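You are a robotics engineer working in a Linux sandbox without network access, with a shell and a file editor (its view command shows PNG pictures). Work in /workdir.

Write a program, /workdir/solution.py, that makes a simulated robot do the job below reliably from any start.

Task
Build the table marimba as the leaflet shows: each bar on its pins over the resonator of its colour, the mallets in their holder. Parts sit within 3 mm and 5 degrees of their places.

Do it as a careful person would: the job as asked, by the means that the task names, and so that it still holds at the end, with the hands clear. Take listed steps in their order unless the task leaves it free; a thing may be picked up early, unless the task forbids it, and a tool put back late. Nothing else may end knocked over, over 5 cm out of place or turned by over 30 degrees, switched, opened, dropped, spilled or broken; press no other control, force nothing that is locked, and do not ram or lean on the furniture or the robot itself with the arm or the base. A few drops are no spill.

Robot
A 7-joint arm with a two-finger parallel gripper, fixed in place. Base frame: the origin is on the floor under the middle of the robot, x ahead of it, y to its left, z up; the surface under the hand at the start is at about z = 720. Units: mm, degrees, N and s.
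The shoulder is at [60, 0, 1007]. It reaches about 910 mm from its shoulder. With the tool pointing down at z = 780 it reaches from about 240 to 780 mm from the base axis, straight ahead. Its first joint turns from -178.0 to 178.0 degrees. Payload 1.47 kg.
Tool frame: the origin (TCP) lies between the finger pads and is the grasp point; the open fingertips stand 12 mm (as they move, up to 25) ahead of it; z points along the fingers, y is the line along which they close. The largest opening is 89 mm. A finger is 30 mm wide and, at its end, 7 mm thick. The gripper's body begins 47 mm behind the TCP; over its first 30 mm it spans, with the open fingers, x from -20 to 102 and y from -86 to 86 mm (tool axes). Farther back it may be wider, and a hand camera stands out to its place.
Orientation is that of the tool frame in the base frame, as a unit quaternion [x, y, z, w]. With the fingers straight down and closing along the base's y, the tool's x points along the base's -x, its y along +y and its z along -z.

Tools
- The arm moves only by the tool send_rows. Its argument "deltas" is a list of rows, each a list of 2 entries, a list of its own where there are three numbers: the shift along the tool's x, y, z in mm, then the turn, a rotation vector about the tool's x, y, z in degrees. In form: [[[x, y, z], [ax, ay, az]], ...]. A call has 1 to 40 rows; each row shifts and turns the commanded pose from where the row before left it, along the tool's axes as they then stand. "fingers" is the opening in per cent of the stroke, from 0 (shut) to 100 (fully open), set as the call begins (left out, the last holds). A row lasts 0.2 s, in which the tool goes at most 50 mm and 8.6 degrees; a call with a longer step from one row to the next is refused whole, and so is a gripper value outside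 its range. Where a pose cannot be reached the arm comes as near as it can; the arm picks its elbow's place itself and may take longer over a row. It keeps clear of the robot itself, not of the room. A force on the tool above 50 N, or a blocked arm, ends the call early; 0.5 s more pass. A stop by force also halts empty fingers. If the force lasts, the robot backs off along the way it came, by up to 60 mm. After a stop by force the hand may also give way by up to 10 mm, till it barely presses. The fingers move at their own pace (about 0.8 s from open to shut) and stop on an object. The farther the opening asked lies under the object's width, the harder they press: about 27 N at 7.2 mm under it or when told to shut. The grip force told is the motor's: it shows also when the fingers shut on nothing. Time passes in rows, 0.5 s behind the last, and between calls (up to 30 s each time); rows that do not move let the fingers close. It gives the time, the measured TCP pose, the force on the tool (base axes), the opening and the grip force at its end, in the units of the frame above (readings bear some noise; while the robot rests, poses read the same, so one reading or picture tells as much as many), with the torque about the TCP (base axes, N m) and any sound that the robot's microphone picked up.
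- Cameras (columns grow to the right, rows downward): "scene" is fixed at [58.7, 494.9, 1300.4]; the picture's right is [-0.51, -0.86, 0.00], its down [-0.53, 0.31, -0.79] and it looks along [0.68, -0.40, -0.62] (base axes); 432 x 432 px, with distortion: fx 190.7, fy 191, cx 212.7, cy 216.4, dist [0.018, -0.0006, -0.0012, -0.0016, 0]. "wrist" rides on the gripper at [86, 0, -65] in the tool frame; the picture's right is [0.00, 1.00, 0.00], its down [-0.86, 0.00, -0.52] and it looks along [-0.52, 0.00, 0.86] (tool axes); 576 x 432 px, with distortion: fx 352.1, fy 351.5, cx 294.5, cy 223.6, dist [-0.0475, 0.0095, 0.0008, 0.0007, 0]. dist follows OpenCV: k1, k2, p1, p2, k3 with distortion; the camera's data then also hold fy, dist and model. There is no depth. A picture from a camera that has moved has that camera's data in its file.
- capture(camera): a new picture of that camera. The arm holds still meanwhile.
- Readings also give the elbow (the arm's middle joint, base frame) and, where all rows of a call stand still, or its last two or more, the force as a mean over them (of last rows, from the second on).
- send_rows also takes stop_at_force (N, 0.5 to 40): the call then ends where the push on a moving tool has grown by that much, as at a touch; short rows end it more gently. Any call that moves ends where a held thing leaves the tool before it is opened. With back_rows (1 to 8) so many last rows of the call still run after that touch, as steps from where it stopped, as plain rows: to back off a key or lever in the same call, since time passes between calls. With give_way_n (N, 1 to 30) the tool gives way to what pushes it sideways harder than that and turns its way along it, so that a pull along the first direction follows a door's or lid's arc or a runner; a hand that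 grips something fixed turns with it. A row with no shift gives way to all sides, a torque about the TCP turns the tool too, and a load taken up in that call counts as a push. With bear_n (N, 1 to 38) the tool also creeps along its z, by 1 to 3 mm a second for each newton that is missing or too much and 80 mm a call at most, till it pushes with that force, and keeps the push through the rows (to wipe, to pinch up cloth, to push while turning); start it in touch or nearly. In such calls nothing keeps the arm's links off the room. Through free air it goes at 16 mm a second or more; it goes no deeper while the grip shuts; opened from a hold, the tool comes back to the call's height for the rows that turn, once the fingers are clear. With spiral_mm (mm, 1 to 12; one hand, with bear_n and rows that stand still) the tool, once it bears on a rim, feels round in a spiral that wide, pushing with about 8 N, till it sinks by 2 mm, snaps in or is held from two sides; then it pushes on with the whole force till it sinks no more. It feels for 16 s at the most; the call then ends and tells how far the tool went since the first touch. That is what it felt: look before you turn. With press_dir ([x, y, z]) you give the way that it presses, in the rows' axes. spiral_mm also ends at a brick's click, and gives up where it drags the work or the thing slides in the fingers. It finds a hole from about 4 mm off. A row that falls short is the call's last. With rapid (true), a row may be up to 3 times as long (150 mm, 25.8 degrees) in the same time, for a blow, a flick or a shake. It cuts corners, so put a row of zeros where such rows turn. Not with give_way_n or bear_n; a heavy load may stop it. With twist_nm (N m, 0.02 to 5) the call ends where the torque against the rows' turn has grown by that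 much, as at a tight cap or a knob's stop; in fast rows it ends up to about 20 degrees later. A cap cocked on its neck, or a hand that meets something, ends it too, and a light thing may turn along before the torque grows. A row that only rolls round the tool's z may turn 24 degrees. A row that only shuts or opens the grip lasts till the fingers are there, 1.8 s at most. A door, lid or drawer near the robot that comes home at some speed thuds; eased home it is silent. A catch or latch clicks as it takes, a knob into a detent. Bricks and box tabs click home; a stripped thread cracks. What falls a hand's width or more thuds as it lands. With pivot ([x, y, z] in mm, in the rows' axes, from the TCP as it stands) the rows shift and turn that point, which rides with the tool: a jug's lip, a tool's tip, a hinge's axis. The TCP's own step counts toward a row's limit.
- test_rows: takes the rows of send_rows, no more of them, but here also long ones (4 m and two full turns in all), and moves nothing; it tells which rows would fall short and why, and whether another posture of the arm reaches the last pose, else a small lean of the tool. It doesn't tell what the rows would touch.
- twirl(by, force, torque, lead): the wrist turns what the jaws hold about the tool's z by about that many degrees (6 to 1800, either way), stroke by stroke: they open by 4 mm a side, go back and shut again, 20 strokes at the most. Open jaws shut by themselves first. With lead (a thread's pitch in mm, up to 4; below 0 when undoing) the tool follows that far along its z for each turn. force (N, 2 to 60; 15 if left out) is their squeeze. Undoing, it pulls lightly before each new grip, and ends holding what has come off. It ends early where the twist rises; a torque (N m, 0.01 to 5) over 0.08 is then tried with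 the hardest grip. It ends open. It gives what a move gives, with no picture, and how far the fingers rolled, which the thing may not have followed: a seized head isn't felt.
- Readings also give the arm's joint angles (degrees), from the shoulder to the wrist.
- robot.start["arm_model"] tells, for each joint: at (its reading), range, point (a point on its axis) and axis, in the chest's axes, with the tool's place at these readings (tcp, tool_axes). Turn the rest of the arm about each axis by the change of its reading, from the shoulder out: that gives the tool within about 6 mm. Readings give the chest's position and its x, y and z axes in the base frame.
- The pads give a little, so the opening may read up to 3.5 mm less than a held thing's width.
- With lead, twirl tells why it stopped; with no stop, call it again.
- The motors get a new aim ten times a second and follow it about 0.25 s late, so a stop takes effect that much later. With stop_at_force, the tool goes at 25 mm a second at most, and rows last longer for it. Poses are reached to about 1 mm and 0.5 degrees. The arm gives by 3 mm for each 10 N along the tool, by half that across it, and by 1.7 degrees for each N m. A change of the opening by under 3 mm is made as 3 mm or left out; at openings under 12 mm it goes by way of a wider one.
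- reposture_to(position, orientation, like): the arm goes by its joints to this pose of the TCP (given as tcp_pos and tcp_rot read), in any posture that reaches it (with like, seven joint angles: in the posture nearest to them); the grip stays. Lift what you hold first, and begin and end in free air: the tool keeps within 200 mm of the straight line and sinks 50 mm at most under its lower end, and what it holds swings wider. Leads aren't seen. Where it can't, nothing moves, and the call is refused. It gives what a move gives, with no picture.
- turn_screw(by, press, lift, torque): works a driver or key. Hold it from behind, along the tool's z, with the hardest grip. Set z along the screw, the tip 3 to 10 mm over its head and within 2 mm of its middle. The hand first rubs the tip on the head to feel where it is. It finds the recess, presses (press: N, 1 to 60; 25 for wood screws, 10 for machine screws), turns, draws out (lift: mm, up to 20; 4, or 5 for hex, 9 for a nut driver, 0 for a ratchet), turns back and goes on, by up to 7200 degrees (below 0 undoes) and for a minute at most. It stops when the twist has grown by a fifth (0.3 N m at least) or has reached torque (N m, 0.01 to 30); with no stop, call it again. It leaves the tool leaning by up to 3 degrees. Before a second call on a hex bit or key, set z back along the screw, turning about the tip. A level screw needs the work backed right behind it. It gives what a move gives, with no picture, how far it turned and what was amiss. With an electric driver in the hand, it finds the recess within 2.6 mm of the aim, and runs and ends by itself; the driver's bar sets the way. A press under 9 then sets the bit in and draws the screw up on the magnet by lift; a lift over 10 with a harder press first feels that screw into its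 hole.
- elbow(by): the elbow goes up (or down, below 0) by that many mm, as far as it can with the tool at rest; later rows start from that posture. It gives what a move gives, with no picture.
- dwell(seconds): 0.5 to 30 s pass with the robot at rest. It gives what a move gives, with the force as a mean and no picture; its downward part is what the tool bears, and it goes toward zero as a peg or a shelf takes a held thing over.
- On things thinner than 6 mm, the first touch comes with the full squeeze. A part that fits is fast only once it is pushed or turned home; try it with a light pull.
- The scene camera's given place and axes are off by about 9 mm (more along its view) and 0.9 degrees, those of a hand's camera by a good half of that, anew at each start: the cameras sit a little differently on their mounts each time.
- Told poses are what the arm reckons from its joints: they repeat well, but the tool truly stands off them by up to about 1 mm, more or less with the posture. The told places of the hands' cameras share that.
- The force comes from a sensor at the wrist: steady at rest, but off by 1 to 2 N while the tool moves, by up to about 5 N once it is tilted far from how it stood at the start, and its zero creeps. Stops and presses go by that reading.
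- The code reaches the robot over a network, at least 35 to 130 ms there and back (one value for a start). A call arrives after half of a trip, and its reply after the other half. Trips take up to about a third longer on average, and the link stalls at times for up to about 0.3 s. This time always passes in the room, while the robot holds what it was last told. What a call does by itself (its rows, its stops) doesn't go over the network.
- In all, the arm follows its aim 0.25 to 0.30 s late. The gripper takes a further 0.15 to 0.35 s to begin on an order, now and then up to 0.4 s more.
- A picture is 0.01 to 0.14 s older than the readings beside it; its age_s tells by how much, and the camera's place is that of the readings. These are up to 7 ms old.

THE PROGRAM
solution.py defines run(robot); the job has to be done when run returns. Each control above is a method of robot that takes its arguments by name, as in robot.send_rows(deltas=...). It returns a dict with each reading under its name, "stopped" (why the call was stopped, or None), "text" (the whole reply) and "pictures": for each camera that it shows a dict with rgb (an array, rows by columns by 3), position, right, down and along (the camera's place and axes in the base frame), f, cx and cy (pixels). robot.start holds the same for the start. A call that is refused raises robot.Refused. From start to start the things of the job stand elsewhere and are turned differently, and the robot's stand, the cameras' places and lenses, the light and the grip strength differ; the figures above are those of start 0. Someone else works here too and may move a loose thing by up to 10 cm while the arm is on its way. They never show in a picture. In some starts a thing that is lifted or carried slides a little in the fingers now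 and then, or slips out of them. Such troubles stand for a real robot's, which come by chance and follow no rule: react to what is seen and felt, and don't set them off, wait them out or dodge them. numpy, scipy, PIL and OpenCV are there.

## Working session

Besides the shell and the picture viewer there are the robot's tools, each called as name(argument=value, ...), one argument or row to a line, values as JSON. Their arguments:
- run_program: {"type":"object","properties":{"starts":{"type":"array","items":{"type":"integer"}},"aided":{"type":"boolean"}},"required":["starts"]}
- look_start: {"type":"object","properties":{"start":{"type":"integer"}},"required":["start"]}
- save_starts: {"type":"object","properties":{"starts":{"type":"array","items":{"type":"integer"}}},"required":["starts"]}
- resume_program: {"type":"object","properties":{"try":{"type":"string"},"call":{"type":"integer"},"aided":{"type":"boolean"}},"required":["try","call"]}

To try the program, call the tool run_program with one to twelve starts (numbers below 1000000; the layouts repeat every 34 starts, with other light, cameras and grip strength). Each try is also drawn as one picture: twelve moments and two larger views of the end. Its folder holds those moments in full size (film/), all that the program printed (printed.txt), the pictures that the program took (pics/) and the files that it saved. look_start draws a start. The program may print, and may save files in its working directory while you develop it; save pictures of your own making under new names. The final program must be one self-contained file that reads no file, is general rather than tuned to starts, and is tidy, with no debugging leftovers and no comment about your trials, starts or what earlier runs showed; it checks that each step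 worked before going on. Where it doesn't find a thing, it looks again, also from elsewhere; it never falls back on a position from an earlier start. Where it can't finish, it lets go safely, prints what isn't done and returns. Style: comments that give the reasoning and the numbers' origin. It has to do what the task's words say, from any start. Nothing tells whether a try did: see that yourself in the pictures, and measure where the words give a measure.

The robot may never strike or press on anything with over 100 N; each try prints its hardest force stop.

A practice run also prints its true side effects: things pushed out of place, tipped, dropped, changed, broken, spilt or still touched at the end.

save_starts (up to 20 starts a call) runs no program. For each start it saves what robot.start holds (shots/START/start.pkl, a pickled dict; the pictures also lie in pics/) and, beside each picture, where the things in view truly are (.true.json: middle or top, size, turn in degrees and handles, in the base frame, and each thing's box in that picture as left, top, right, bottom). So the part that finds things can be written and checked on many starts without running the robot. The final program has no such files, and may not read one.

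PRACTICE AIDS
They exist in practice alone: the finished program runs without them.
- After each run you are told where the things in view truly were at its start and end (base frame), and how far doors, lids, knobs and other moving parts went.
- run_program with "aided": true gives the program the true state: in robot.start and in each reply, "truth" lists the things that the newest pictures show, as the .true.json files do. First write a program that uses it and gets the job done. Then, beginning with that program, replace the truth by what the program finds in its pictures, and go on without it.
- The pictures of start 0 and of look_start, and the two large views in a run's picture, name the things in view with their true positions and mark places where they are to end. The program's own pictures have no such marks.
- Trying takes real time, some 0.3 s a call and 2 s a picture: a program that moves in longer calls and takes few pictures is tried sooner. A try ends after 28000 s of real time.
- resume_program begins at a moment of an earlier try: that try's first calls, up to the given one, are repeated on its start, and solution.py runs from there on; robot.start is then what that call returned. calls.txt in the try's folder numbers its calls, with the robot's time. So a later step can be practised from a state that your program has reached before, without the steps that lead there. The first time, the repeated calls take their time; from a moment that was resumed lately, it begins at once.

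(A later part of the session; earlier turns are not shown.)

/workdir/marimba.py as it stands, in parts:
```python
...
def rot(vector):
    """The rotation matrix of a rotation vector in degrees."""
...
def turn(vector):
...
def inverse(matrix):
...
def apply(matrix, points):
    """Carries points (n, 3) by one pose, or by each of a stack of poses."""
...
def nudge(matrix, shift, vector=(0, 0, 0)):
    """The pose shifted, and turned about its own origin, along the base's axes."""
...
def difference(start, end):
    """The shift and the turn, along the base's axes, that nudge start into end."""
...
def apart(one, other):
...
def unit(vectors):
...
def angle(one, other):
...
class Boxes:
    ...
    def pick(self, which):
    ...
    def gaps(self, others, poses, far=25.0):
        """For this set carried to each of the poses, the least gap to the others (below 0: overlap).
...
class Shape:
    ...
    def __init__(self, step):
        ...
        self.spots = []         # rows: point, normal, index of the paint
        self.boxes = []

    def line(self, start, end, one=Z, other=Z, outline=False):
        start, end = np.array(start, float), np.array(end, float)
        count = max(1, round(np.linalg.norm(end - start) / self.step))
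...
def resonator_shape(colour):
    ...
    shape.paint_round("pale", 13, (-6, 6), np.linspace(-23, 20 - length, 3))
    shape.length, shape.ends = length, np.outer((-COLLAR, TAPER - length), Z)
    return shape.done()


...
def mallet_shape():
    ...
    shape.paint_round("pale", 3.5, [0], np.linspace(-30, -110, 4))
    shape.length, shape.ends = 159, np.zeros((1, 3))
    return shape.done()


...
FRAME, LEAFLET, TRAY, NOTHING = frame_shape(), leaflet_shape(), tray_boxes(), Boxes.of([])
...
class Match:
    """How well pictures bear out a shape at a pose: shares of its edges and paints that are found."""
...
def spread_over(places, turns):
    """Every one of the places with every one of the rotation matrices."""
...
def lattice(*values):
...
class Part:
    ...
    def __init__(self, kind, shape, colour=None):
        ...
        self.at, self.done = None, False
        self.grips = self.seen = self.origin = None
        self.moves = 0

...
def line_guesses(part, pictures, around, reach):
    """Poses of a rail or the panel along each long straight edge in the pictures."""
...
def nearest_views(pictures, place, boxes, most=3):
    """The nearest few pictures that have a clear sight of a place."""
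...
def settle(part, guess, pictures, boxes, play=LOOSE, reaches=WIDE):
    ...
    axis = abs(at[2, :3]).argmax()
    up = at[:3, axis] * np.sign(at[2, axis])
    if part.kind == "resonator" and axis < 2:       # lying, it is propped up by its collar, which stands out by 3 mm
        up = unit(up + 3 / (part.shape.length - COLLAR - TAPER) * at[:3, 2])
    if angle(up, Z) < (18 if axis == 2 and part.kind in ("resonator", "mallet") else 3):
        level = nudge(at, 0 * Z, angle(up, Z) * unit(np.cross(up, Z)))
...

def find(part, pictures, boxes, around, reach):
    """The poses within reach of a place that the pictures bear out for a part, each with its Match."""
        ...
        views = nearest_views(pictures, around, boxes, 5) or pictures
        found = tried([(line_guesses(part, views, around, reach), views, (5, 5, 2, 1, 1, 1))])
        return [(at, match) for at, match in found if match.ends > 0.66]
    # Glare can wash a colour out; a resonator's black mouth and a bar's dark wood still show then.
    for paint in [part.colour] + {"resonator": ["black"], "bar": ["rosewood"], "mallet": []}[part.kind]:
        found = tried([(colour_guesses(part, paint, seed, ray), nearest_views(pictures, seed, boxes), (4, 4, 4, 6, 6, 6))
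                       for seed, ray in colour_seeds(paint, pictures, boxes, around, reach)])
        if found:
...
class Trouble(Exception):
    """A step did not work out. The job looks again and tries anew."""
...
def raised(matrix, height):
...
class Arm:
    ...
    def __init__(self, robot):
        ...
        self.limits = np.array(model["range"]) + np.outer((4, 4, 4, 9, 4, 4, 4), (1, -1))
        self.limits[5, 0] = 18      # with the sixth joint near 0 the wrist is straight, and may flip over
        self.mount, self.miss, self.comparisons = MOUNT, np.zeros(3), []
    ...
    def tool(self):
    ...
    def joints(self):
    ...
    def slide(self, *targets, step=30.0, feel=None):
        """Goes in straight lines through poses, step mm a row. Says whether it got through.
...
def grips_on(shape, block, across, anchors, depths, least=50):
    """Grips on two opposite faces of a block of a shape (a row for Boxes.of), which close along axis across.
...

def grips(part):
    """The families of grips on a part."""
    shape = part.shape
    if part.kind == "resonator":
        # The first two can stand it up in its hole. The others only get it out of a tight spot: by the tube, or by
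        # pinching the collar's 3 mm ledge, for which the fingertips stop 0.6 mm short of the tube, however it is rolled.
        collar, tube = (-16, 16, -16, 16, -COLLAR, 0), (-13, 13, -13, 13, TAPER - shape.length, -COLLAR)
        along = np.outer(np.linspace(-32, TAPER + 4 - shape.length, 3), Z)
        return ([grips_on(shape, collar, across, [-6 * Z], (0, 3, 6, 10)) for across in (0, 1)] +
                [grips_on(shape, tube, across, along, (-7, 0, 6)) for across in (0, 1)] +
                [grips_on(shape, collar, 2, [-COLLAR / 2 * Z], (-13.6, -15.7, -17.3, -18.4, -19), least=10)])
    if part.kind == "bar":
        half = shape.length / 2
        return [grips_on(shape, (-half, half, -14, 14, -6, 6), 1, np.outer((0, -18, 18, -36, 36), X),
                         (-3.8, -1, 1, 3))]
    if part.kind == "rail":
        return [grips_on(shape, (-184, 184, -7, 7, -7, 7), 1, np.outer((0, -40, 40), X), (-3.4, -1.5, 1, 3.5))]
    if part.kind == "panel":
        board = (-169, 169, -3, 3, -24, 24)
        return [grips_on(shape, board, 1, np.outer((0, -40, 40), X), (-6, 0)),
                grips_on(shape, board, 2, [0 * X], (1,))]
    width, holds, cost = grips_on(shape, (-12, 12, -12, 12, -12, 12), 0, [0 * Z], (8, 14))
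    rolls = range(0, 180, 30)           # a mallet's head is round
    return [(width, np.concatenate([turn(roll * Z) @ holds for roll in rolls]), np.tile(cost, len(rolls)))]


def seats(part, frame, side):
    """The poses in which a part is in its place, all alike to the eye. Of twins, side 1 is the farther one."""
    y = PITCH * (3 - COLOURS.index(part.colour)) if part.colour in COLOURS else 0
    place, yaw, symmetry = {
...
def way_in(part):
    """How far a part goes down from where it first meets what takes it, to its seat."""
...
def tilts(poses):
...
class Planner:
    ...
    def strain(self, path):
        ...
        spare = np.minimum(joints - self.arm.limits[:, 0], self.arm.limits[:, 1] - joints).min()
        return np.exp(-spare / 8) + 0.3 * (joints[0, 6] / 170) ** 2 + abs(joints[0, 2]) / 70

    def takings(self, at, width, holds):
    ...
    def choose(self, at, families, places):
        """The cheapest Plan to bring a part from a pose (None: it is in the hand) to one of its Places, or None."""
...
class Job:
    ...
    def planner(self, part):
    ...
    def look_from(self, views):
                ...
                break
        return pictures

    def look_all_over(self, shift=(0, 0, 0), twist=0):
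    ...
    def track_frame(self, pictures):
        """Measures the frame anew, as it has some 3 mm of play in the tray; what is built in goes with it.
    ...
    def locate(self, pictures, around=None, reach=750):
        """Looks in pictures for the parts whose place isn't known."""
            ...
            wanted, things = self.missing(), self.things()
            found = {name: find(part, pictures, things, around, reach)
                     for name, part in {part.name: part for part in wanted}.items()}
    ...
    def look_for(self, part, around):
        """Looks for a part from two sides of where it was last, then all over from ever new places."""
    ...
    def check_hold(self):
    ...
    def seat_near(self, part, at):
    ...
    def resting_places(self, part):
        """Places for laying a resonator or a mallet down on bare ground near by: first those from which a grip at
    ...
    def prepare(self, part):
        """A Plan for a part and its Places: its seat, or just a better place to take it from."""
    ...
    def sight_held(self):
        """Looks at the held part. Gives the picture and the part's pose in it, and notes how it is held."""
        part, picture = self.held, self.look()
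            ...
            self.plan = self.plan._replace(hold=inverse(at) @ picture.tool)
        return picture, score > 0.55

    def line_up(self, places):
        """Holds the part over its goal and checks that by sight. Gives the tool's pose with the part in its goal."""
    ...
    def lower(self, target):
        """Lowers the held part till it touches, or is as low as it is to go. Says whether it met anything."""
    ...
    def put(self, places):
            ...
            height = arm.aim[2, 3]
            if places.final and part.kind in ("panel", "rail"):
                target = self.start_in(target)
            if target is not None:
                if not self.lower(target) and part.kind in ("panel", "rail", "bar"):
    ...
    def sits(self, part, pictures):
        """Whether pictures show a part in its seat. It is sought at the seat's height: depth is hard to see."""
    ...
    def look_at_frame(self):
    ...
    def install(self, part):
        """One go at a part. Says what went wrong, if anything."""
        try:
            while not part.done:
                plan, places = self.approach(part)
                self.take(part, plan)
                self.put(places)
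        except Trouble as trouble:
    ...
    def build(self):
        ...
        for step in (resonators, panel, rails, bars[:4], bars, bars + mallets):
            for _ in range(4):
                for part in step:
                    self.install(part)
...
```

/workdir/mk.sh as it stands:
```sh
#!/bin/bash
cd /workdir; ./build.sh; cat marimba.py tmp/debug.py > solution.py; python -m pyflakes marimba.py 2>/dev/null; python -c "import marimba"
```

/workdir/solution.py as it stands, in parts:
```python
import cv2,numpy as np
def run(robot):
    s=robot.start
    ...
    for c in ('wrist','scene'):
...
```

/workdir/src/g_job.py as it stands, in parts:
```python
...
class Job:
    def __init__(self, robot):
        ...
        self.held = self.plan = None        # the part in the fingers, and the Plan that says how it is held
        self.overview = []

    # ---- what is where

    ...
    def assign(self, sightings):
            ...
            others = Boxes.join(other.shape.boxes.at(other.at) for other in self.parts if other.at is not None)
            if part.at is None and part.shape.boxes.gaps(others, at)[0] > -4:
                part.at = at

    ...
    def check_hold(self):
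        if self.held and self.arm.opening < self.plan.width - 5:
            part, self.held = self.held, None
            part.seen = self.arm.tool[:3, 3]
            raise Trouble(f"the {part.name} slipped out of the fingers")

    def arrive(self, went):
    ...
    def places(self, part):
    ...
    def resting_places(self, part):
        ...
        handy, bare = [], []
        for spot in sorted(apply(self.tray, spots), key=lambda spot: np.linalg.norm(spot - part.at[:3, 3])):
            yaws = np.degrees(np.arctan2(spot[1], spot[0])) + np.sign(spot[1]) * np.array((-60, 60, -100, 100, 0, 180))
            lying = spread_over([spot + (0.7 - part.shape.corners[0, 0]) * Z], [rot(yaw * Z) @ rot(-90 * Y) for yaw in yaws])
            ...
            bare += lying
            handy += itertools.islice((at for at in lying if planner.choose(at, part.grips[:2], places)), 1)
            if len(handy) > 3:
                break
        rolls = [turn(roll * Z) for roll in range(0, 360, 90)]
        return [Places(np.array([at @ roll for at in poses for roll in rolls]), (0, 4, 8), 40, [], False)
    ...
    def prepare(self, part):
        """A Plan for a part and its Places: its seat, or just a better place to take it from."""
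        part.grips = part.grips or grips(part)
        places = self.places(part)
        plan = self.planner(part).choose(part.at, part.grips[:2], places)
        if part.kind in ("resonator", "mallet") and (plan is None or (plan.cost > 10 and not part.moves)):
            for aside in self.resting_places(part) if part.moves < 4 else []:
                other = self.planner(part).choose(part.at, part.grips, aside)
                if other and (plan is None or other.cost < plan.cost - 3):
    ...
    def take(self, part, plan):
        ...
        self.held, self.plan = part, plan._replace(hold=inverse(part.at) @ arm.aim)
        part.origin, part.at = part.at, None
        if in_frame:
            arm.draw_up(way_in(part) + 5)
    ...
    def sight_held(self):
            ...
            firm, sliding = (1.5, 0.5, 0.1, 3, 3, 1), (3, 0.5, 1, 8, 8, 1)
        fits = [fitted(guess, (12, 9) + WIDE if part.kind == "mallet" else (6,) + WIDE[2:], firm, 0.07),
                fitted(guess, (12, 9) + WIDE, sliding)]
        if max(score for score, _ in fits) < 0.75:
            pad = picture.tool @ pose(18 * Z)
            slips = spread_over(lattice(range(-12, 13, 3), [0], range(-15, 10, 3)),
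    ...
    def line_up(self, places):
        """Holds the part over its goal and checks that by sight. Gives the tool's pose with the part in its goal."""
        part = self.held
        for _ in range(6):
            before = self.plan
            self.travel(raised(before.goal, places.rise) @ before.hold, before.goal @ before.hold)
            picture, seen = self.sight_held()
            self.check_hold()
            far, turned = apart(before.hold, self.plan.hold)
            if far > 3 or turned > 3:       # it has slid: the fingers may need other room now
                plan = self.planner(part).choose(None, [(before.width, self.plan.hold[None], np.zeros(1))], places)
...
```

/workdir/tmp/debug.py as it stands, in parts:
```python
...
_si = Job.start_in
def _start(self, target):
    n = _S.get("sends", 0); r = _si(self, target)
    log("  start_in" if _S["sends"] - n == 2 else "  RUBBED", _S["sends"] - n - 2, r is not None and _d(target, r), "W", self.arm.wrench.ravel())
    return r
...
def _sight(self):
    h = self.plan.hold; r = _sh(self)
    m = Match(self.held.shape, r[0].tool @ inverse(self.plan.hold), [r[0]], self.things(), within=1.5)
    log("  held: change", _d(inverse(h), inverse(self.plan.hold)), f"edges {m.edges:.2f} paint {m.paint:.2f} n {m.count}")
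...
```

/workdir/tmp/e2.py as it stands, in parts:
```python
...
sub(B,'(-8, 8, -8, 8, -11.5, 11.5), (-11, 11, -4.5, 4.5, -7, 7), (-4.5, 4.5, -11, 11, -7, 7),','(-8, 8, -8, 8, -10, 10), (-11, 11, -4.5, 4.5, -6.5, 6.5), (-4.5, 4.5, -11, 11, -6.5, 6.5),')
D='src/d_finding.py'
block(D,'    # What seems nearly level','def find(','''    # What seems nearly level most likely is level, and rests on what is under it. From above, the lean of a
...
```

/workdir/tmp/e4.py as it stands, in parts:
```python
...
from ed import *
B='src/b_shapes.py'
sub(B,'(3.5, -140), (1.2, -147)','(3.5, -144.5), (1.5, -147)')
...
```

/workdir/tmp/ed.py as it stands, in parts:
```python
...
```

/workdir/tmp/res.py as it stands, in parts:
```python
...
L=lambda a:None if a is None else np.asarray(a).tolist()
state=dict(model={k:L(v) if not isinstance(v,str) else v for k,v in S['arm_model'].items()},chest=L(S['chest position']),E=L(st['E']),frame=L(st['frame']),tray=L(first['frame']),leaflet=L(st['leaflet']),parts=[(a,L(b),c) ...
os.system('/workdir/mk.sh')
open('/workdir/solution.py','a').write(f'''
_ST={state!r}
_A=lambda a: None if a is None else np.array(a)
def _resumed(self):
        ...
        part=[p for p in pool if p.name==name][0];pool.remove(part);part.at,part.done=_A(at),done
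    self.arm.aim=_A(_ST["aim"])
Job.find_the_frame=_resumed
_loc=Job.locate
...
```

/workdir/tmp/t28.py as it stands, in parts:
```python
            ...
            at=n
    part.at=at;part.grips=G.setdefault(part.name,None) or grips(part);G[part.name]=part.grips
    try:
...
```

View /workdir/tmp/o.png

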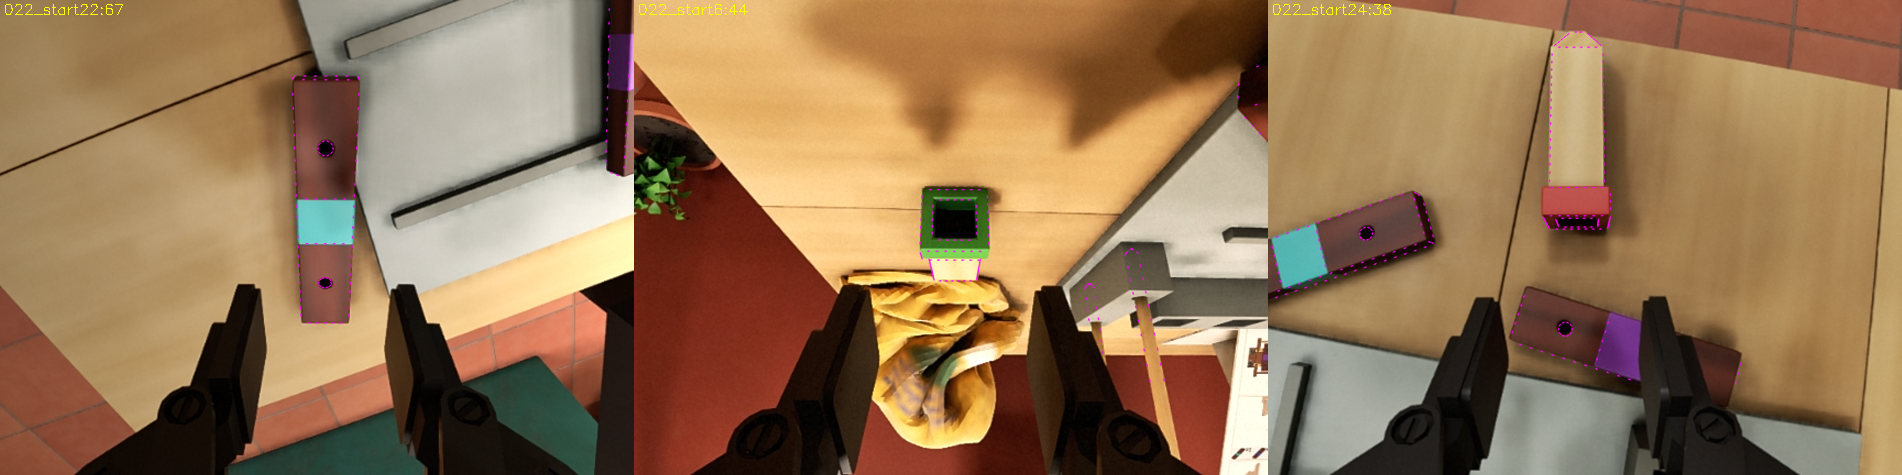

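```bash
cd /workdir/tmp && python - <<'E'
from ed import *
B,D,A,F,G=('src/'+n+'.py' for n in ('b_shapes','d_finding','e_arm','f_grips','g_job'))
# droop
sub(B,'''        self.boxes = []

''','''        self.boxes = []
        self.droop = 0.0        # the slope of its z axis when it lies on its side, propped up by its thick end

''')
sub(B,'''    shape.length, shape.ends = length, np.outer((-COLLAR, TAPER - length), Z)
''','''    shape.length, shape.ends = length, np.outer((-COLLAR, TAPER - length), Z)
    shape.droop = 3 / (length - COLLAR - TAPER)
''')
sub(B,'shape.length, shape.ends = 159, np.zeros((1, 3))','shape.length, shape.ends, shape.droop = 159, np.zeros((1, 3)), 8.4 / 138')
sub(D,'''    up = at[:3, axis] * np.sign(at[2, axis])
    if part.kind == "resonator" and axis < 2:       # lying, it is propped up by its collar, which stands out by 3 mm
        up = unit(up + 3 / (part.shape.length - COLLAR - TAPER) * at[:3, 2])
''','''    up = unit(at[:3, axis] * np.sign(at[2, axis]) + part.shape.droop * at[:3, 2])
''')
sub(D,'self.grips = self.seen = self.origin = None','self.grips = self.spare_grips = self.seen = self.origin = None')
# grips
block(F,'def grips(part):','def seats(','''def grips(part):
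    """The families of grips that can set a part in its place, and of those that can only move it elsewhere."""
    shape = part.shape
    if part.kind == "resonator":
        collar, tube = (-16, 16, -16, 16, -COLLAR, 0), (-13, 13, -13, 13, TAPER - shape.length, -COLLAR)
        along = np.outer(np.linspace(-32, TAPER + 4 - shape.length, 3), Z)
        # With no room beside it, the collar's 3 mm ledge can be pinched. The depths keep the fingertips 0.6 mm off
        # the tube as they come from 0, 10, 20, 30 and 40 degrees round it.
        pinch = grips_on(shape, collar, 2, [-COLLAR / 2 * Z], (-13.6, -15.7, -17.3, -18.4, -19), least=10)
        return ([grips_on(shape, collar, across, [-6 * Z], (0, 3, 6, 10)) for across in (0, 1)],
                [grips_on(shape, tube, across, along, (-7, 0, 6)) for across in (0, 1)] + [pinch])
    if part.kind == "bar":
        half = shape.length / 2
        return [grips_on(shape, (-half, half, -14, 14, -6, 6), 1, np.outer((0, -18, 18, -36, 36), X),
                         (-3.8, -1, 1, 3))], []
    if part.kind == "rail":
        return [grips_on(shape, (-184, 184, -7, 7, -7, 7), 1, np.outer((0, -40, 40), X), (-3.4, -1.5, 1, 3.5))], []
    if part.kind == "panel":
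        return [grips_on(shape, (-169, 169, -3, 3, -24, 24), 1, np.outer((0, -40, 40), X), (-6, 0))], []
    width, holds, cost = grips_on(shape, (-12, 12, -12, 12, -12, 12), 0, [0 * Z], (8, 14))
    rolls = range(0, 180, 30)           # a mallet's head is round
    holds, cost = np.concatenate([turn(roll * Z) @ holds for roll in rolls]), np.tile(cost, len(rolls))
    # To aim its point the camera has to see it: between the picture's top, 31 degrees up, and the head in the middle.
    point = apply(np.linalg.inv(holds @ MOUNT), [-147 * Z])[:, 0]
    in_sight = abs(np.degrees(np.arctan2(point[:, 1], point[:, 2])) + 13) < 17
    return [(width, holds[in_sight], cost[in_sight])], [(width, holds[~in_sight], cost[~in_sight])]


''')
sub(F,'''        return np.exp(-spare / 8) + 0.3 * (joints[0, 6] / 170) ** 2 + abs(joints[0, 2]) / 70
''','''        bent_back = max(0.0, abs(joints[0, 4]) - 90)        # from there the hand can hardly be raised
        return np.exp(-spare / 8) + 0.3 * (joints[0, 6] / 170) ** 2 + abs(joints[0, 2]) / 70 + bent_back / 10
''')
sub(A,'''        self.limits[5, 0] = 18 ''','''        self.limits[1, 0] = -48     # leaning back farther, the arm folds up against its own stand
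        self.limits[5, 0] = 18 ''')
sub(G,'planner.choose(at, part.grips[:2], places)','planner.choose(at, part.grips, places)')
sub(G,'        part.grips = part.grips or grips(part)\n','        if part.grips is None:\n            part.grips, part.spare_grips = grips(part)\n')
sub(G,'choose(part.at, part.grips[:2], places)','choose(part.at, part.grips, places)')
sub(G,'if part.kind in ("resonator", "mallet") and (plan is None','if part.spare_grips and (plan is None')
sub(G,'choose(part.at, part.grips, aside)','choose(part.at, part.grips + part.spare_grips, aside)')
sub(G,'''        for spot in sorted(apply(self.tray, spots), key=lambda spot: np.linalg.norm(spot - part.at[:3, 3])):
''','''        # Near spots come first; beside the tray, the hand might meet things that are not of the kit.
        remote = np.linalg.norm(apply(self.tray, spots) - part.at[:3, 3], axis=1) + 2 * np.maximum(abs(spots[:, 1]) - 440, 0)
        for spot in apply(self.tray, spots[remote.argsort()]):
''')
sub(G,'rolls = [turn(roll * Z) for roll in range(0, 360, 90)]','rolls = [turn(np.degrees(part.shape.droop) * Y) @ turn(roll * Z) for roll in range(0, 360, 90)]')
# assign ignores pins
sub(G,'''            if part.at is None and part.shape.boxes.gaps(others, at)[0] > -4:
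''','''            others = others.pick(others.half[:, 0] > 2)         # a bar may well be on its pins
            if part.at is None and part.shape.boxes.gaps(others, at)[0] > -4:
''')
# slipping within the fingers
sub(G,'''        if self.held and self.arm.opening < self.plan.width - 5:
            part, self.held = self.held, None
            part.seen = self.arm.tool[:3, 3]
            raise Trouble(f"the {part.name} slipped out of the fingers")
''','''        part = self.held
        if part and self.arm.opening < self.held_width - 4:
            self.held_width, part.seen = self.arm.opening, self.arm.tool[:3, 3]
            if self.held_width > 4:
                raise Trouble(f"the fingers slipped onto a thinner piece of the {part.name}")
            self.held = None
            raise Trouble(f"the {part.name} slipped out of the fingers")
''')
sub(G,'''        self.overview = []

''','''        self.held_width, self.overview = 0.0, []

''')
sub(G,'''        part.origin, part.at = part.at, None
''','''        self.held_width, part.origin, part.at = arm.opening, part.at, None
''')
# panel sight
sub(G,'''        fits = [fitted(guess, (12, 9) + WIDE if part.kind == "mallet" else (6,) + WIDE[2:], firm, 0.07),
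                fitted(guess, (12, 9) + WIDE, sliding)]
        if max(score for score, _ in fits) < 0.75:
''','''        if part.kind == "panel":            # edge on, it shows nothing of a shift along it; its weight draws it down
            firm, sliding = (0.1, 0.5, 6, 0.3, 0.1, 0.3), (0.1, 1, 6, 1, 8, 1)
        fits = [fitted(guess, (6,) + WIDE[2:] if part.kind in ("resonator", "bar", "rail") else (12, 9) + WIDE, firm, 0.07),
                fitted(guess, (12, 9) + WIDE, sliding)]
        if max(score for score, _ in fits) < 0.75 and part.kind != "panel":
''')
sub(G,'''        part = self.held
        for _ in range(6):
''','''        part = self.held
        if angle(part.origin[:3, 2], self.plan.goal[:3, 2]) > 30:
            # A part that is being stood up may have swung in the fingers: it gets a first look well above the frame.
            self.travel(raised(self.plan.goal, places.rise + 80) @ self.plan.hold, self.plan.goal @ self.plan.hold)
            before = self.plan
            self.sight_held()
        for _ in range(6):
''')
E
sed -n '/def line_up/,/def lower/p' ../src/g_job.py
```

```text
    def line_up(self, places):
        """Holds the part over its goal and checks that by sight. Gives the tool's pose with the part in its goal."""
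        part = self.held
        if angle(part.origin[:3, 2], self.plan.goal[:3, 2]) > 30:
            # A part that is being stood up may have swung in the fingers: it gets a first look well above the frame.
            self.travel(raised(self.plan.goal, places.rise + 80) @ self.plan.hold, self.plan.goal @ self.plan.hold)
            before = self.plan
            self.sight_held()
        for _ in range(6):
            before = self.plan
            self.travel(raised(before.goal, places.rise) @ before.hold, before.goal @ before.hold)
            picture, seen = self.sight_held()
            self.check_hold()
            far, turned = apart(before.hold, self.plan.hold)
            if far > 3 or turned > 3:       # it has slid: the fingers may need other room now
                plan = self.planner(part).choose(None, [(before.width, self.plan.hold[None], np.zeros(1))], places)
                if plan is None:
                    raise Trouble(f"the {part.name} has slid too far in the fingers")
                self.plan = self.plan._replace(goal=plan.goal, drop=plan.drop)
                continue
            if places.final:
                self.track_frame([picture])
                self.plan = self.plan._replace(goal=self.seat_near(part, self.plan.goal))
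            return self.plan.goal @ self.plan.hold
        raise Trouble(f"the {part.name} keeps sliding in the fingers")

    def start_in(self, target):
        """Starts a long part into its seat. Gives the target, mended by what was felt, or None if an end stays out.

        An end that lands beside its slot or dowel makes hardly any force, since the part turns in the fingers at
        0.4 N m, but it shows in the torque. That end is rubbed about in steps of 1.5 mm, less than its play.
        """
        arm, mouth = self.arm, way_in(self.held)
        arm.slide(raised(target, mouth + 4), step=3)
        free, along, end = arm.wrench, self.plan.goal[:3, 0], np.zeros(3)
        for back, aside in ((0, 0), (1.5, 0), (0, 1.5), (0, -1.5), (1.5, -1.5), (1.5, 1.5)):
            tried = nudge(target, aside * np.cross(Z, end) - back * end)
            arm.slide(raised(tried, mouth - 4), step=2)
            self.check_hold()
            force, torque = arm.wrench - free
            tipping = np.cross(Z, torque) @ along
            if force[2] < 3 and abs(tipping) < 0.15:
                return tried
            end = end if end.any() else along * np.copysign(1, tipping)
        # The ends are out of the camera's sight: the part may well stand out farther at this one than thought.
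        self.plan = self.plan._replace(hold=inverse(nudge(self.plan.goal, 1.5 * end)) @ self.plan.goal @ self.plan.hold)
        return None

    def lower(self, target):
```

```bash
cd /workdir/tmp && export OMP_NUM_THREADS=1 OPENBLAS_NUM_THREADS=1 && python - <<'E'
from ed import *
B,D,A,F,G=('src/'+n+'.py' for n in ('b_shapes','d_finding','e_arm','f_grips','g_job'))
block(G,'    def line_up(self, places):','    def lower(self, target):','''    def line_up(self, places):
        """Holds the part over its goal and checks that by sight. Gives the tool's pose with the part in its goal."""
        part = self.held
        # A part that is being stood up may have swung in the fingers: it gets a first look well above the frame.
        first_look = 80 * (angle(part.origin[:3, 2], self.plan.goal[:3, 2]) > 30 and bool(part.spare_grips))
        for higher in (first_look, 0, 0, 0, 0, 0):
            before = self.plan
            self.travel(raised(before.goal, places.rise + higher) @ before.hold, before.goal @ before.hold)
            picture = self.sight_held()
            far, turned = apart(before.hold, self.plan.hold)
            if far > 3 or turned > 3:       # it has slid: the fingers may need other room now
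                plan = self.planner(part).choose(None, [(before.width, self.plan.hold[None], np.zeros(1))], places)
                if plan is None:
                    raise Trouble(f"the {part.name} has slid too far in the fingers")
                self.plan = self.plan._replace(goal=plan.goal, drop=plan.drop)
            elif not higher:
                if places.final:
                    self.track_frame([picture])
                    self.plan = self.plan._replace(goal=self.seat_near(part, self.plan.goal))
                return self.plan.goal @ self.plan.hold
        raise Trouble(f"the {part.name} keeps sliding in the fingers")

    def start_in(self, target, depth):
        """Starts a long part into its seat. Gives the target, mended by what was felt, or None if an end stays out.

        An end that lands beside its slot or dowel makes hardly any force, since the part turns in the fingers at
        0.4 N m, but it shows in the torque. That end is rubbed about in steps of 1.5 mm, less than its play.
        """
        arm = self.arm
        free, along, end = arm.wrench, self.plan.goal[:3, 0], np.zeros(3)
        for back, aside in ((0, 0), (1.5, 0), (0, 1.5), (0, -1.5), (1.5, -1.5), (1.5, 1.5), (3, 0)):
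            tried = nudge(target, aside * np.cross(Z, end) - back * end)
            arm.slide(raised(tried, way_in(self.held) - depth), step=2)
            self.check_hold()
            force, torque = arm.wrench - free
            tipping = np.cross(Z, torque) @ along
            if force[2] < 3 and abs(tipping) < 0.15:
                return tried
            end = end if end.any() else along * np.copysign(1, tipping)
        # The ends are out of the camera's sight: the part may well stand out farther at this one than thought.
        self.plan = self.plan._replace(hold=inverse(nudge(self.plan.goal, 1.5 * end)) @ self.plan.goal @ self.plan.hold)
        return None

''')
sub(G,'''            if places.final and part.kind in ("panel", "rail"):
                target = self.start_in(target)
''','''            # The panel's slant is hard to see, so one end may meet its slot some mm after the other.
            for depth in {"panel": (4, 10), "rail": (4,)}.get(part.kind, ()):
                target = None if target is None else self.start_in(target, depth)
''')
sub(G,'''"""Looks at the held part. Gives the picture and the part's pose in it, and notes how it is held."""''','''"""Looks at the held part and notes how it is held. Gives the picture."""''')
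sub(G,'        return picture, score > 0.55\n','        return picture\n')
sub(G,'''        """One go at a part. Says what went wrong, if anything."""
        try:
''','''        """One go at a part. Says what went wrong, if anything."""
        try:
            self.look_for(part, part.seen)
            if not part.done and apart(part.at, self.seat_near(part, part.at))[0] < 4:      # it has dropped right in
                part.done = self.sits(part, self.look_at_frame())
''')
sub(G,'''            for _ in range(4):
                for part in step:''','''            for _ in range(6):
                for part in step:''')
sub(G,'found = {name: find(part, pictures, things, around, reach)','found = {name: find(part, pictures, things, around, reach, self.places(part).goals[0])')
sub(D,'def find(part, pictures, boxes, around, reach):','def find(part, pictures, boxes, around, reach, seat):')
sub(D,'''        found = tried([(line_guesses(part, views, around, reach), views, (5, 5, 2, 1, 1, 1))])
''','''        found = tried([(line_guesses(part, views, around, reach), views, (5, 5, 2, 1, 1, 1))])
        # It may also have dropped on its way into its seat, and hang there askew.
        askew = seat @ spread_over(lattice(range(-32, 33, 8), [0], range(-18, 61, 6)),
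                                   [rot(pitch * Y) for pitch in range(-18, 19, 3)])
        found += tried([(askew, nearest_views(pictures, seat[:3, 3], NOTHING, 4), (4, 4, 3, 1, 1, 1))])
''')
sub('tmp/debug.py','''    m = Match(self.held.shape, r[0].tool @ inverse(self.plan.hold), [r[0]]''','''    m = Match(self.held.shape, r.tool @ inverse(self.plan.hold), [r]''')
sub('tmp/debug.py','''def _start(self, target):
    n = _S.get("sends", 0); r = _si(self, target)
    log("  start_in" if _S["sends"] - n == 2 else "  RUBBED", _S["sends"] - n - 2,''','''def _start(self, target, depth):
    n = _S.get("sends", 0); r = _si(self, target, depth)
    log("  start_in" if _S["sends"] - n == 1 else "  RUBBED", depth, _S["sends"] - n - 1,''')
s=open('t28.py').read().replace("part.grips=G.setdefault(part.name,None) or grips(part);G[part.name]=part.grips","G[part.name]=G.get(part.name) or grips(part);part.grips,part.spare_grips=G[part.name]")
open('t28.py','w').write(s)
E
cd ..; ./mk.sh; cd tmp; grep -n " pic \|located\|! " ../runs/022_start33/log.txt | sed 's/ lag.*//' | awk '/pic 5[0-9]|pic 6[0-9]|located|!/' | tr '\n' ' ' | sed 's/  */ /g' | cut -c1-900; echo; grep -n " pic \|located\|! " ../runs/022_start6/log.txt | sed 's/ lag.*//' | awk '/pic 6[5-9]/{f=1} f' | head -24| tr '\n' ' ' | sed 's/  */ /g'
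```

```text
11:[29] located; missing [] 95:[325] ! put nothing bears the panel, so it is not held as it seemed 102:[358] located; missing ['panel'] 111:[385] located; missing [] 113:[393] pic 50 116:[405] pic 51 118:[406] pic 52 121:[416] pic 53 125:[428] pic 54 127:[433] pic 55 128:[437] pic 56 129:[441] pic 57 131:[441] ! put the panel did not stay in its place 132:[444] pic 58 133:[448] pic 59 134:[452] pic 60 135:[455] pic 61 136:[460] pic 62 137:[460] located; missing ['panel'] 138:[465] pic 63 139:[469] pic 64 140:[470] pic 65 141:[473] pic 66 142:[477] pic 67 143:[479] pic 68 144:[481] pic 69 146:[484] located; missing ['panel'] 157:[511] ! travel there is no free way 162:[523] located; missing ['panel'] 171:[552] located; missing ['panel'] 172:[552] ! look_for the panel is not to be seen 173:[552] ! approach the panel is not to be seen 179:[576] located; missing ['panel'] 188:[602] located; 

181:[515] pic 65 186:[534] pic 66 188:[537] pic 67 189:[541] pic 68 190:[545] pic 69 192:[545] ! put the panel did not stay in its place 193:[548] pic 70 194:[551] pic 71 195:[556] pic 72 196:[559] pic 73 197:[563] pic 74 198:[563] located; missing ['panel'] 199:[569] pic 75 200:[572] pic 76 201:[574] pic 77 202:[577] pic 78 203:[581] pic 79 204:[583] pic 80 205:[585] pic 81 206:[589] pic 82 207:[589] located; missing ['panel'] 208:[597] pic 83 209:[600] pic 84 210:[602] pic 85 
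```

```bash
cd /workdir/tmp && export OMP_NUM_THREADS=1 OPENBLAS_NUM_THREADS=1 && cat > t32.py <<'E'
from jb import *
for run,ids,name in (('022_start33',(61,62),'panel'),('022_start33',range(63,71),'panel'),('022_start6',(73,74),'panel'),('022_start6',range(75,83),'panel'),('022_start24',(112,113),'blue bar'),('022_start24',range(114,122),'blue bar')):
    R='/workdir/runs/'+run
    j,p,st=getjob(run,ids[-1]);pics=[getpic(R,k)[0] for k in ids]
    part=j.p[name];t=time.time();assert part.at is None
    j.locate(pics,apply(j.frame,(0,0,0)),250)
    if part.at is None: print(run,ids,'not found',time.time()-t);continue
    print(run,ids,np.concatenate(difference(j.seat_near(part,part.at),part.at)).round(1),'%.1fs'%(time.time()-t))
    try:
        plan,pl=j.prepare(part);print('   plan',plan.cost,tilts(plan.path[0]),plan.hold[:3,3])
    except Trouble as e: print(e)
E
python t32.py; python t28.py 0 mallet 60 | tail -1
```

```text
022_start33 (61, 62) [  0.1 -16.8  -8.  -22.4   0.8  -0.1] 1.8s
   plan 1.0134866291021296 12.395025943987195 [-4.35  0.   24.65]
022_start33 range(63, 71) not found 3.423187017440796
022_start6 (73, 74) not found 1.2317848205566406
022_start6 range(75, 83) [ 2.  21.8 -5.3 22.3  0.2  1. ] 3.6s
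   plan 1.1263507648367725 2.370922900225207 [10.61  0.   29.16]
022_start24 (112, 113) [ 2.2 -2.1  0.  -0.  -0.  -0. ] 0.8s
   plan 2.8306641819833027 0.00041904198613773174 [ 0.    0.   24.14]
022_start24 range(114, 122) [ 2.1 -2.4  0.  -0.  -0.   0.1] 2.3s
   plan 2.8693576696452285 0.0015708822589791092 [ 0.    0.   24.14]
mallet Counter({(24, 24): 39, 'none': 16, (24,): 3}) [0.78 1.24 1.35]
```

```bash
cd /workdir/tmp && python - <<'E'
from ed import *
sub('src/d_finding.py','for pitch in range(-18, 19, 3)','for pitch in range(-24, 25, 3)')
sub('tmp/res.py',"aim=L(st['aim']))","aim=L(st['aim']),mount=L(st['mount']),miss=L(st['miss']),ov=run)")
sub('tmp/res.py','''    self.arm.aim=_A(_ST["aim"])
''','''    self.arm.aim=_A(_ST["aim"]);self.arm.mount=_A(_ST["mount"]);self.arm.miss=_A(_ST["miss"])
    for v in ((180,0,0),(0,180,0),(130,0,0),(0,130,0),(127,127,0),(127,-127,0))*4:
        self.arm.comparisons.append(np.c_[rot(v),X,Y,rot(v)@(self.arm.mount@inverse(MOUNT))[:3,3]+self.arm.miss])
    if _OV: self.overview=self.look_all_over()
''')
sub('tmp/res.py','_ST={state!r}\n','_ST={state!r};_OV=False\n')
open('x_lay.py','w').write('''
_OV=True
_prep2=Job.prepare
def _lay(self,part):
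    if part.kind=="mallet" and part.at[2,2]>0.9 and not getattr(part,"laid",0):
        part.grips,part.spare_grips=grips(part)
        for aside in self.resting_places(part):
            o=self.planner(part).choose(part.at,part.grips+part.spare_grips,aside)
            if o:
                log("LAY",o.goal[:3,3],tilts(o.path[0]));return o,aside
    if part.kind=="mallet" and part.at[2,2]<0.9: part.laid=1
    return _prep2(self,part)
Job.prepare=_lay
''')
E
cd ..; for s in 10 14 20; do grep -n -A1 "MALLET" runs/022_start$s/log.txt | sed 's/  */ /g' | cut -c1-60 | head -2; done; grep -B12 -m1 MALLET runs/022_start10/log.txt | grep " pic " | cut -c1-20
```

```text
205:[588] MALLET [ 518. -462. 875.] cost 1.9 w24/38 tilt 1/0
206-[594] pic 76 lag [-0.14 0.05 0.37 0.15 -0.13 -0.33] q [-
213:[628] MALLET [ 591. -365. 876.] cost 1.9 w24/38 tilt 0/0
214-[635] pic 79 lag [-0.08 -0.23 -0.33 0.19 0.07 0.12] q [-
204:[602] MALLET [ 640. -415. 876.] cost 1.9 w24/38 tilt 10/
205-[608] pic 76 lag [ 0.26 0.91 0.77 -0.09 -0.08 0.02] q [-
[579]   pic 72 lag [
[581]   pic 73 lag [
[584]   pic 74 lag [
[588]   pic 75 lag [
```

```bash
cd /workdir && python tmp/res.py 022_start10 75 tmp/x_lay.py
```

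```text
022_start10 call 365
```

resume_program(
  try="022_start10",
  call=365,
)

```text
start 10: the program ran to its end; ended at 876 s after 185 calls; force stops 0; side effects: none; picture: runs/024_start10/film.png
truly, at the start (base frame, mm): red resonator middle [669.0, 221.0, 743.0], turned -165.0 degrees; red marimba bar middle [443.0, -350.0, 742.0], turned -90.0 degrees; orange resonator middle [656.0, -425.0, 777.0], turned -59.0 degrees; orange marimba bar middle [443.0, 205.0, 742.0], turned -90.0 degrees; yellow resonator middle [671.0, 360.0, 773.0], turned 27.0 degrees; yellow marimba bar middle [346.0, 380.0, 735.0], turned -165.0 degrees; green resonator middle [535.0, -411.0, 769.0], turned -137.0 degrees; green marimba bar middle [443.0, -295.0, 742.0], turned -90.0 degrees; teal resonator middle [590.0, 205.0, 765.0], turned -90.0 degrees; teal marimba bar middle [475.0, 389.0, 741.0], turned -111.0 degrees; blue resonator middle [643.0, -350.0, 761.0], turned -23.0 degrees; blue marimba bar middle [426.0, -408.0, 742.0], turned -98.0 degrees; purple resonator middle [590.0, 315.0, 757.0], turned -90.0 degrees; purple marimba bar middle [443.0, 260.0, 742.0], turned -90.0 degrees; inlaid front panel middle [451.0, -40.0, 753.0], turned -90.0 degrees; pin rail middle [407.0, -40.0, 745.0], turned -90.0 degrees
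truly, at the end (base frame, mm): red resonator middle [575.0, 99.0, 805.0], turned 0.0 degrees; red marimba bar middle [575.0, 100.0, 870.0], turned -90.0 degrees; orange resonator middle [575.0, 55.0, 809.0], turned 0.0 degrees; orange marimba bar middle [575.0, 55.0, 870.0], turned -90.0 degrees; yellow resonator middle [575.0, 10.0, 813.0], turned 90.0 degrees; yellow marimba bar middle [576.0, 10.0, 870.0], turned -90.0 degrees; green resonator middle [575.0, -36.0, 817.0], turned -180.0 degrees; green marimba bar middle [576.0, -35.0, 870.0], turned -90.0 degrees; teal resonator middle [575.0, -80.0, 821.0], turned 90.0 degrees; teal marimba bar middle [575.0, -80.0, 870.0], turned -90.0 degrees; blue resonator middle [575.0, -125.0, 825.0], turned -90.0 degrees; blue marimba bar middle [576.0, -125.0, 870.0], turned 90.0 degrees; purple resonator middle [575.0, -170.0, 829.0], turned -180.0 degrees; purple marimba bar middle [576.0, -170.0, 870.0], turned -90.0 degrees; inlaid front panel middle [509.0, -35.0, 820.0], turned -90.0 degrees; pin rail middle [615.0, -35.0, 866.0], turned 86.0 degrees
mallet: there is no free way
The marimba is built.
```

```bash
cd /workdir && sed 's/  */ /g' runs/024_start10/log.txt | sed 's/ lag.* q / q/' | cut -c1-140 | tail -n +9 | head -70
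```

```text
[606] located; missing []
[606] LAY [ 404.65 -534.44 732.01] 50.93053856518961
[613] pic 9 q[-58. 16. -4. 114. 72. 46. 66.]
[617] pic 10 q[-39. -2. -3. 118. -30. 43. 98.]
[622] pic 11 q[ -41. 0. -12. 114. 33. 49. -108.]
[622] located; missing []
[622] LAY [ 404.65 -534.44 732.01] 51.22249150258722
[630] pic 12 q[-60. 16. -2. 115. 72. 46. 65.]
[630] approach: moved [-7.14 -0.79 -8.61 0.12 -6.79 0.01]
[637] took: width 23.3 27.9 F [-2.5, -0.1, -0.5]
[638] swing False None [-68. 26. 0. 92. 42. 60. -96.] [-57. 11. -2. 104. 68. 51. 82.]
[638] swing False None [-62. -10. 0. 90. 0. 80. -7.] [-57. 11. -2. 104. 68. 51. 82.]
[640] swing False None [-69. 23. 0. 87. 39. 65. -91.] [-56. 9. -3. 99. 63. 55. 89.]
[640] swing False None [-62. -10. 0. 90. 0. 80. -1.] [-56. 9. -3. 99. 63. 55. 89.]
[641] swing False None [-69. 22. 0. 76. 37. 75. -84.] [-56. 8. -5. 88. 58. 61. 100.]
[641] swing False None [-63. -10. 0. 90. 0. 80. 8.] [-56. 8. -5. 88. 58. 61. 100.]
[641] ! travel there is no free way
[641] ! line_up there is no free way
[641] ! put there is no free way
[649] lowered [ 0.85 -0.48 -0.47 -0.04 -0.31 0.06] F [-3.0, 0.4, 4.7] T [0.16, -0.29, -0.02]
[652] LAY [ 404.65 -534.44 732.01] 49.99950769393145
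[660] pic 13 q[-24. 27. -2. 98. -64. 49. 107.]
[660] located; missing []
[660] approach: moved [-0.12 0.05 -0. -0. 0. -0.43]
[667] took: width 23.3 28.5 F [0.5, 0.1, 1.6]
[674] pic 14 q[-67. 32. -1. 95. 47. 52. 76.]
[674] held: change [-1.23 -0.12 -0.01 -0.15 -0.04 -0.03] edges 0.78 paint 1.00 n 14
[676] pic 15 q[-67. 40. 1. 95. 52. 46. 68.]
[676] held: change [ 0.01 -0.02 -0.01 -0.07 0.07 -0.01] edges 0.78 paint 1.00 n 14
[680] lowered [ 0.2 -0.68 0.39 0.17 0.03 0.27] F [-2.5, -0.2, -0.1] T [0.07, -0.31, -0.02]
[684] pic 16 q[-66. 37. -1. 96. 51. 48. 71.]
[684] MALLET [ 404. -532. 732.] cost 6.5 w24/38 tilt 57/30 drop 0 final True hold [ 0. 14.7 11.47]
[694] pic 17 q[ -82. 42. 2. 99. 69. 61. -135.]
[694] MALLET [ 405. -531. 729.] cost 6.9 w24/38 tilt 2/3 drop 0 final False hold [ 0. 17.28 -0. ]
[700] pic 18 q[-56. 42. -1. 81. -2. 58. -61.]
[706] pic 19 q[-47. 1. -6. 114. -27. 47. 94.]
[711] pic 20 q[ -55. 3. -10. 110. 30. 54. -105.]
[711] located; missing []
[711] MALLET [ 403. -531. 732.] cost 6.5 w24/38 tilt 57/30 drop 0 final True hold [ 0. 14.7 11.47]
[715] pic 21 q[ -81. 42. 1. 99. 70. 61. -135.]
[715] approach: moved [ 0.32 -1.35 -0. 0. -0. 0.32]
[722] took: width 23.3 27.9 F [-2.3, -0.1, -0.8]
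[729] pic 22 q[-36. 48. 1. 34. 26. 114. 62.]
[729] held: change [-0.56 -0.04 -0.01 0.42 0.2 -0.02] edges 0.85 paint 0.20 n 56
[731] pic 23 q[-34. 42. -1. 58. 25. 99. 55.]
[731] held: change [ 0.48 0.11 -1.46 0.1 -0.11 -0.03] edges 0.90 paint 0.20 n 56
[736] lowered [-0.07 0.41 1.38 0.12 0.08 -0.14] F [-1.3, -0.9, -0.5] T [0.21, -0.18, -0.07]
[744] pic 24 q[-34. 43. -1. 51. 25. 103. 57.]
[744] sits mallet 1 edges 0.91 n 40 [ 3.27 2.67 -0.06 -1.07 1.23 0.03]
[747] pic 25 q[ 13. -23. 0. 137. -11. 40. -42.]
[750] pic 26 q[ -15. -3. -4. 112. 24. 76. -163.]
[755] pic 27 q[-31. -14. 1. 124. 20. 48. 22.]
[755] sits red bar 3 edges 0.96 n 298 [ 0.04 0.52 0.12 -0. 0.01 0.05]
[755] sits orange bar 3 edges 0.96 n 300 [-0.35 0.48 0.07 0. 0.03 -0.04]
[755] sits yellow bar 3 edges 0.94 n 289 [ 0.6 0.08 0.05 -0. 0.02 0.01]
[755] sits green bar 3 edges 0.98 n 271 [ 1.14 0.04 0.03 -0. 0.03 0.01]
[755] sits teal bar 3 edges 0.97 n 265 [ 0.23 -0.11 0.04 -0. 0.02 0.2 ]
[755] sits blue bar 3 edges 0.95 n 210 [ 0.69 -0.18 0.06 0. 0.02 0.01]
[755] sits purple bar 3 edges 0.93 n 156 [ 0.49 -0.32 0.03 0. 0.03 0.13]
[755] sits mallet 3 edges 0.88 n 38 [ 3.62 2.11 -0.06 -0.89 1.73 0.11]
[755] LAY [ 404.65 -534.44 732.01] 49.9994002152705
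[762] pic 28 q[ -61. 16. -1. 114. 70. 46. -112.]
[762] approach: moved [-0.32 1.21 -0.23 -1.21 -0.13 0.09]
[769] took: width 22.9 27.9 F [-2.1, -0.3, -1.3]
[778] pic 29 q[-68. 32. 2. 96. 46. 51. 76.]
[778] held: change [-0.9 -0.07 0. 0.03 0.56 0. ] edges 0.75 paint 1.00 n 12
[780] pic 30 q[-69. 40. 3. 96. 51. 45. 69.]
[780] held: change [ 0.01 0. 0.01 -0.01 -0.12 -0.01] edges 0.78 paint 1.00 n 14
[785] lowered [ 0.44 -0.26 0.79 0.04 0.05 -0.1 ] F [-2.0, -0.2, -0.2] T [0.08, -0.4, -0.01]
[788] pic 31 q[-70. 37. 3. 96. 48. 47. 72.]
```

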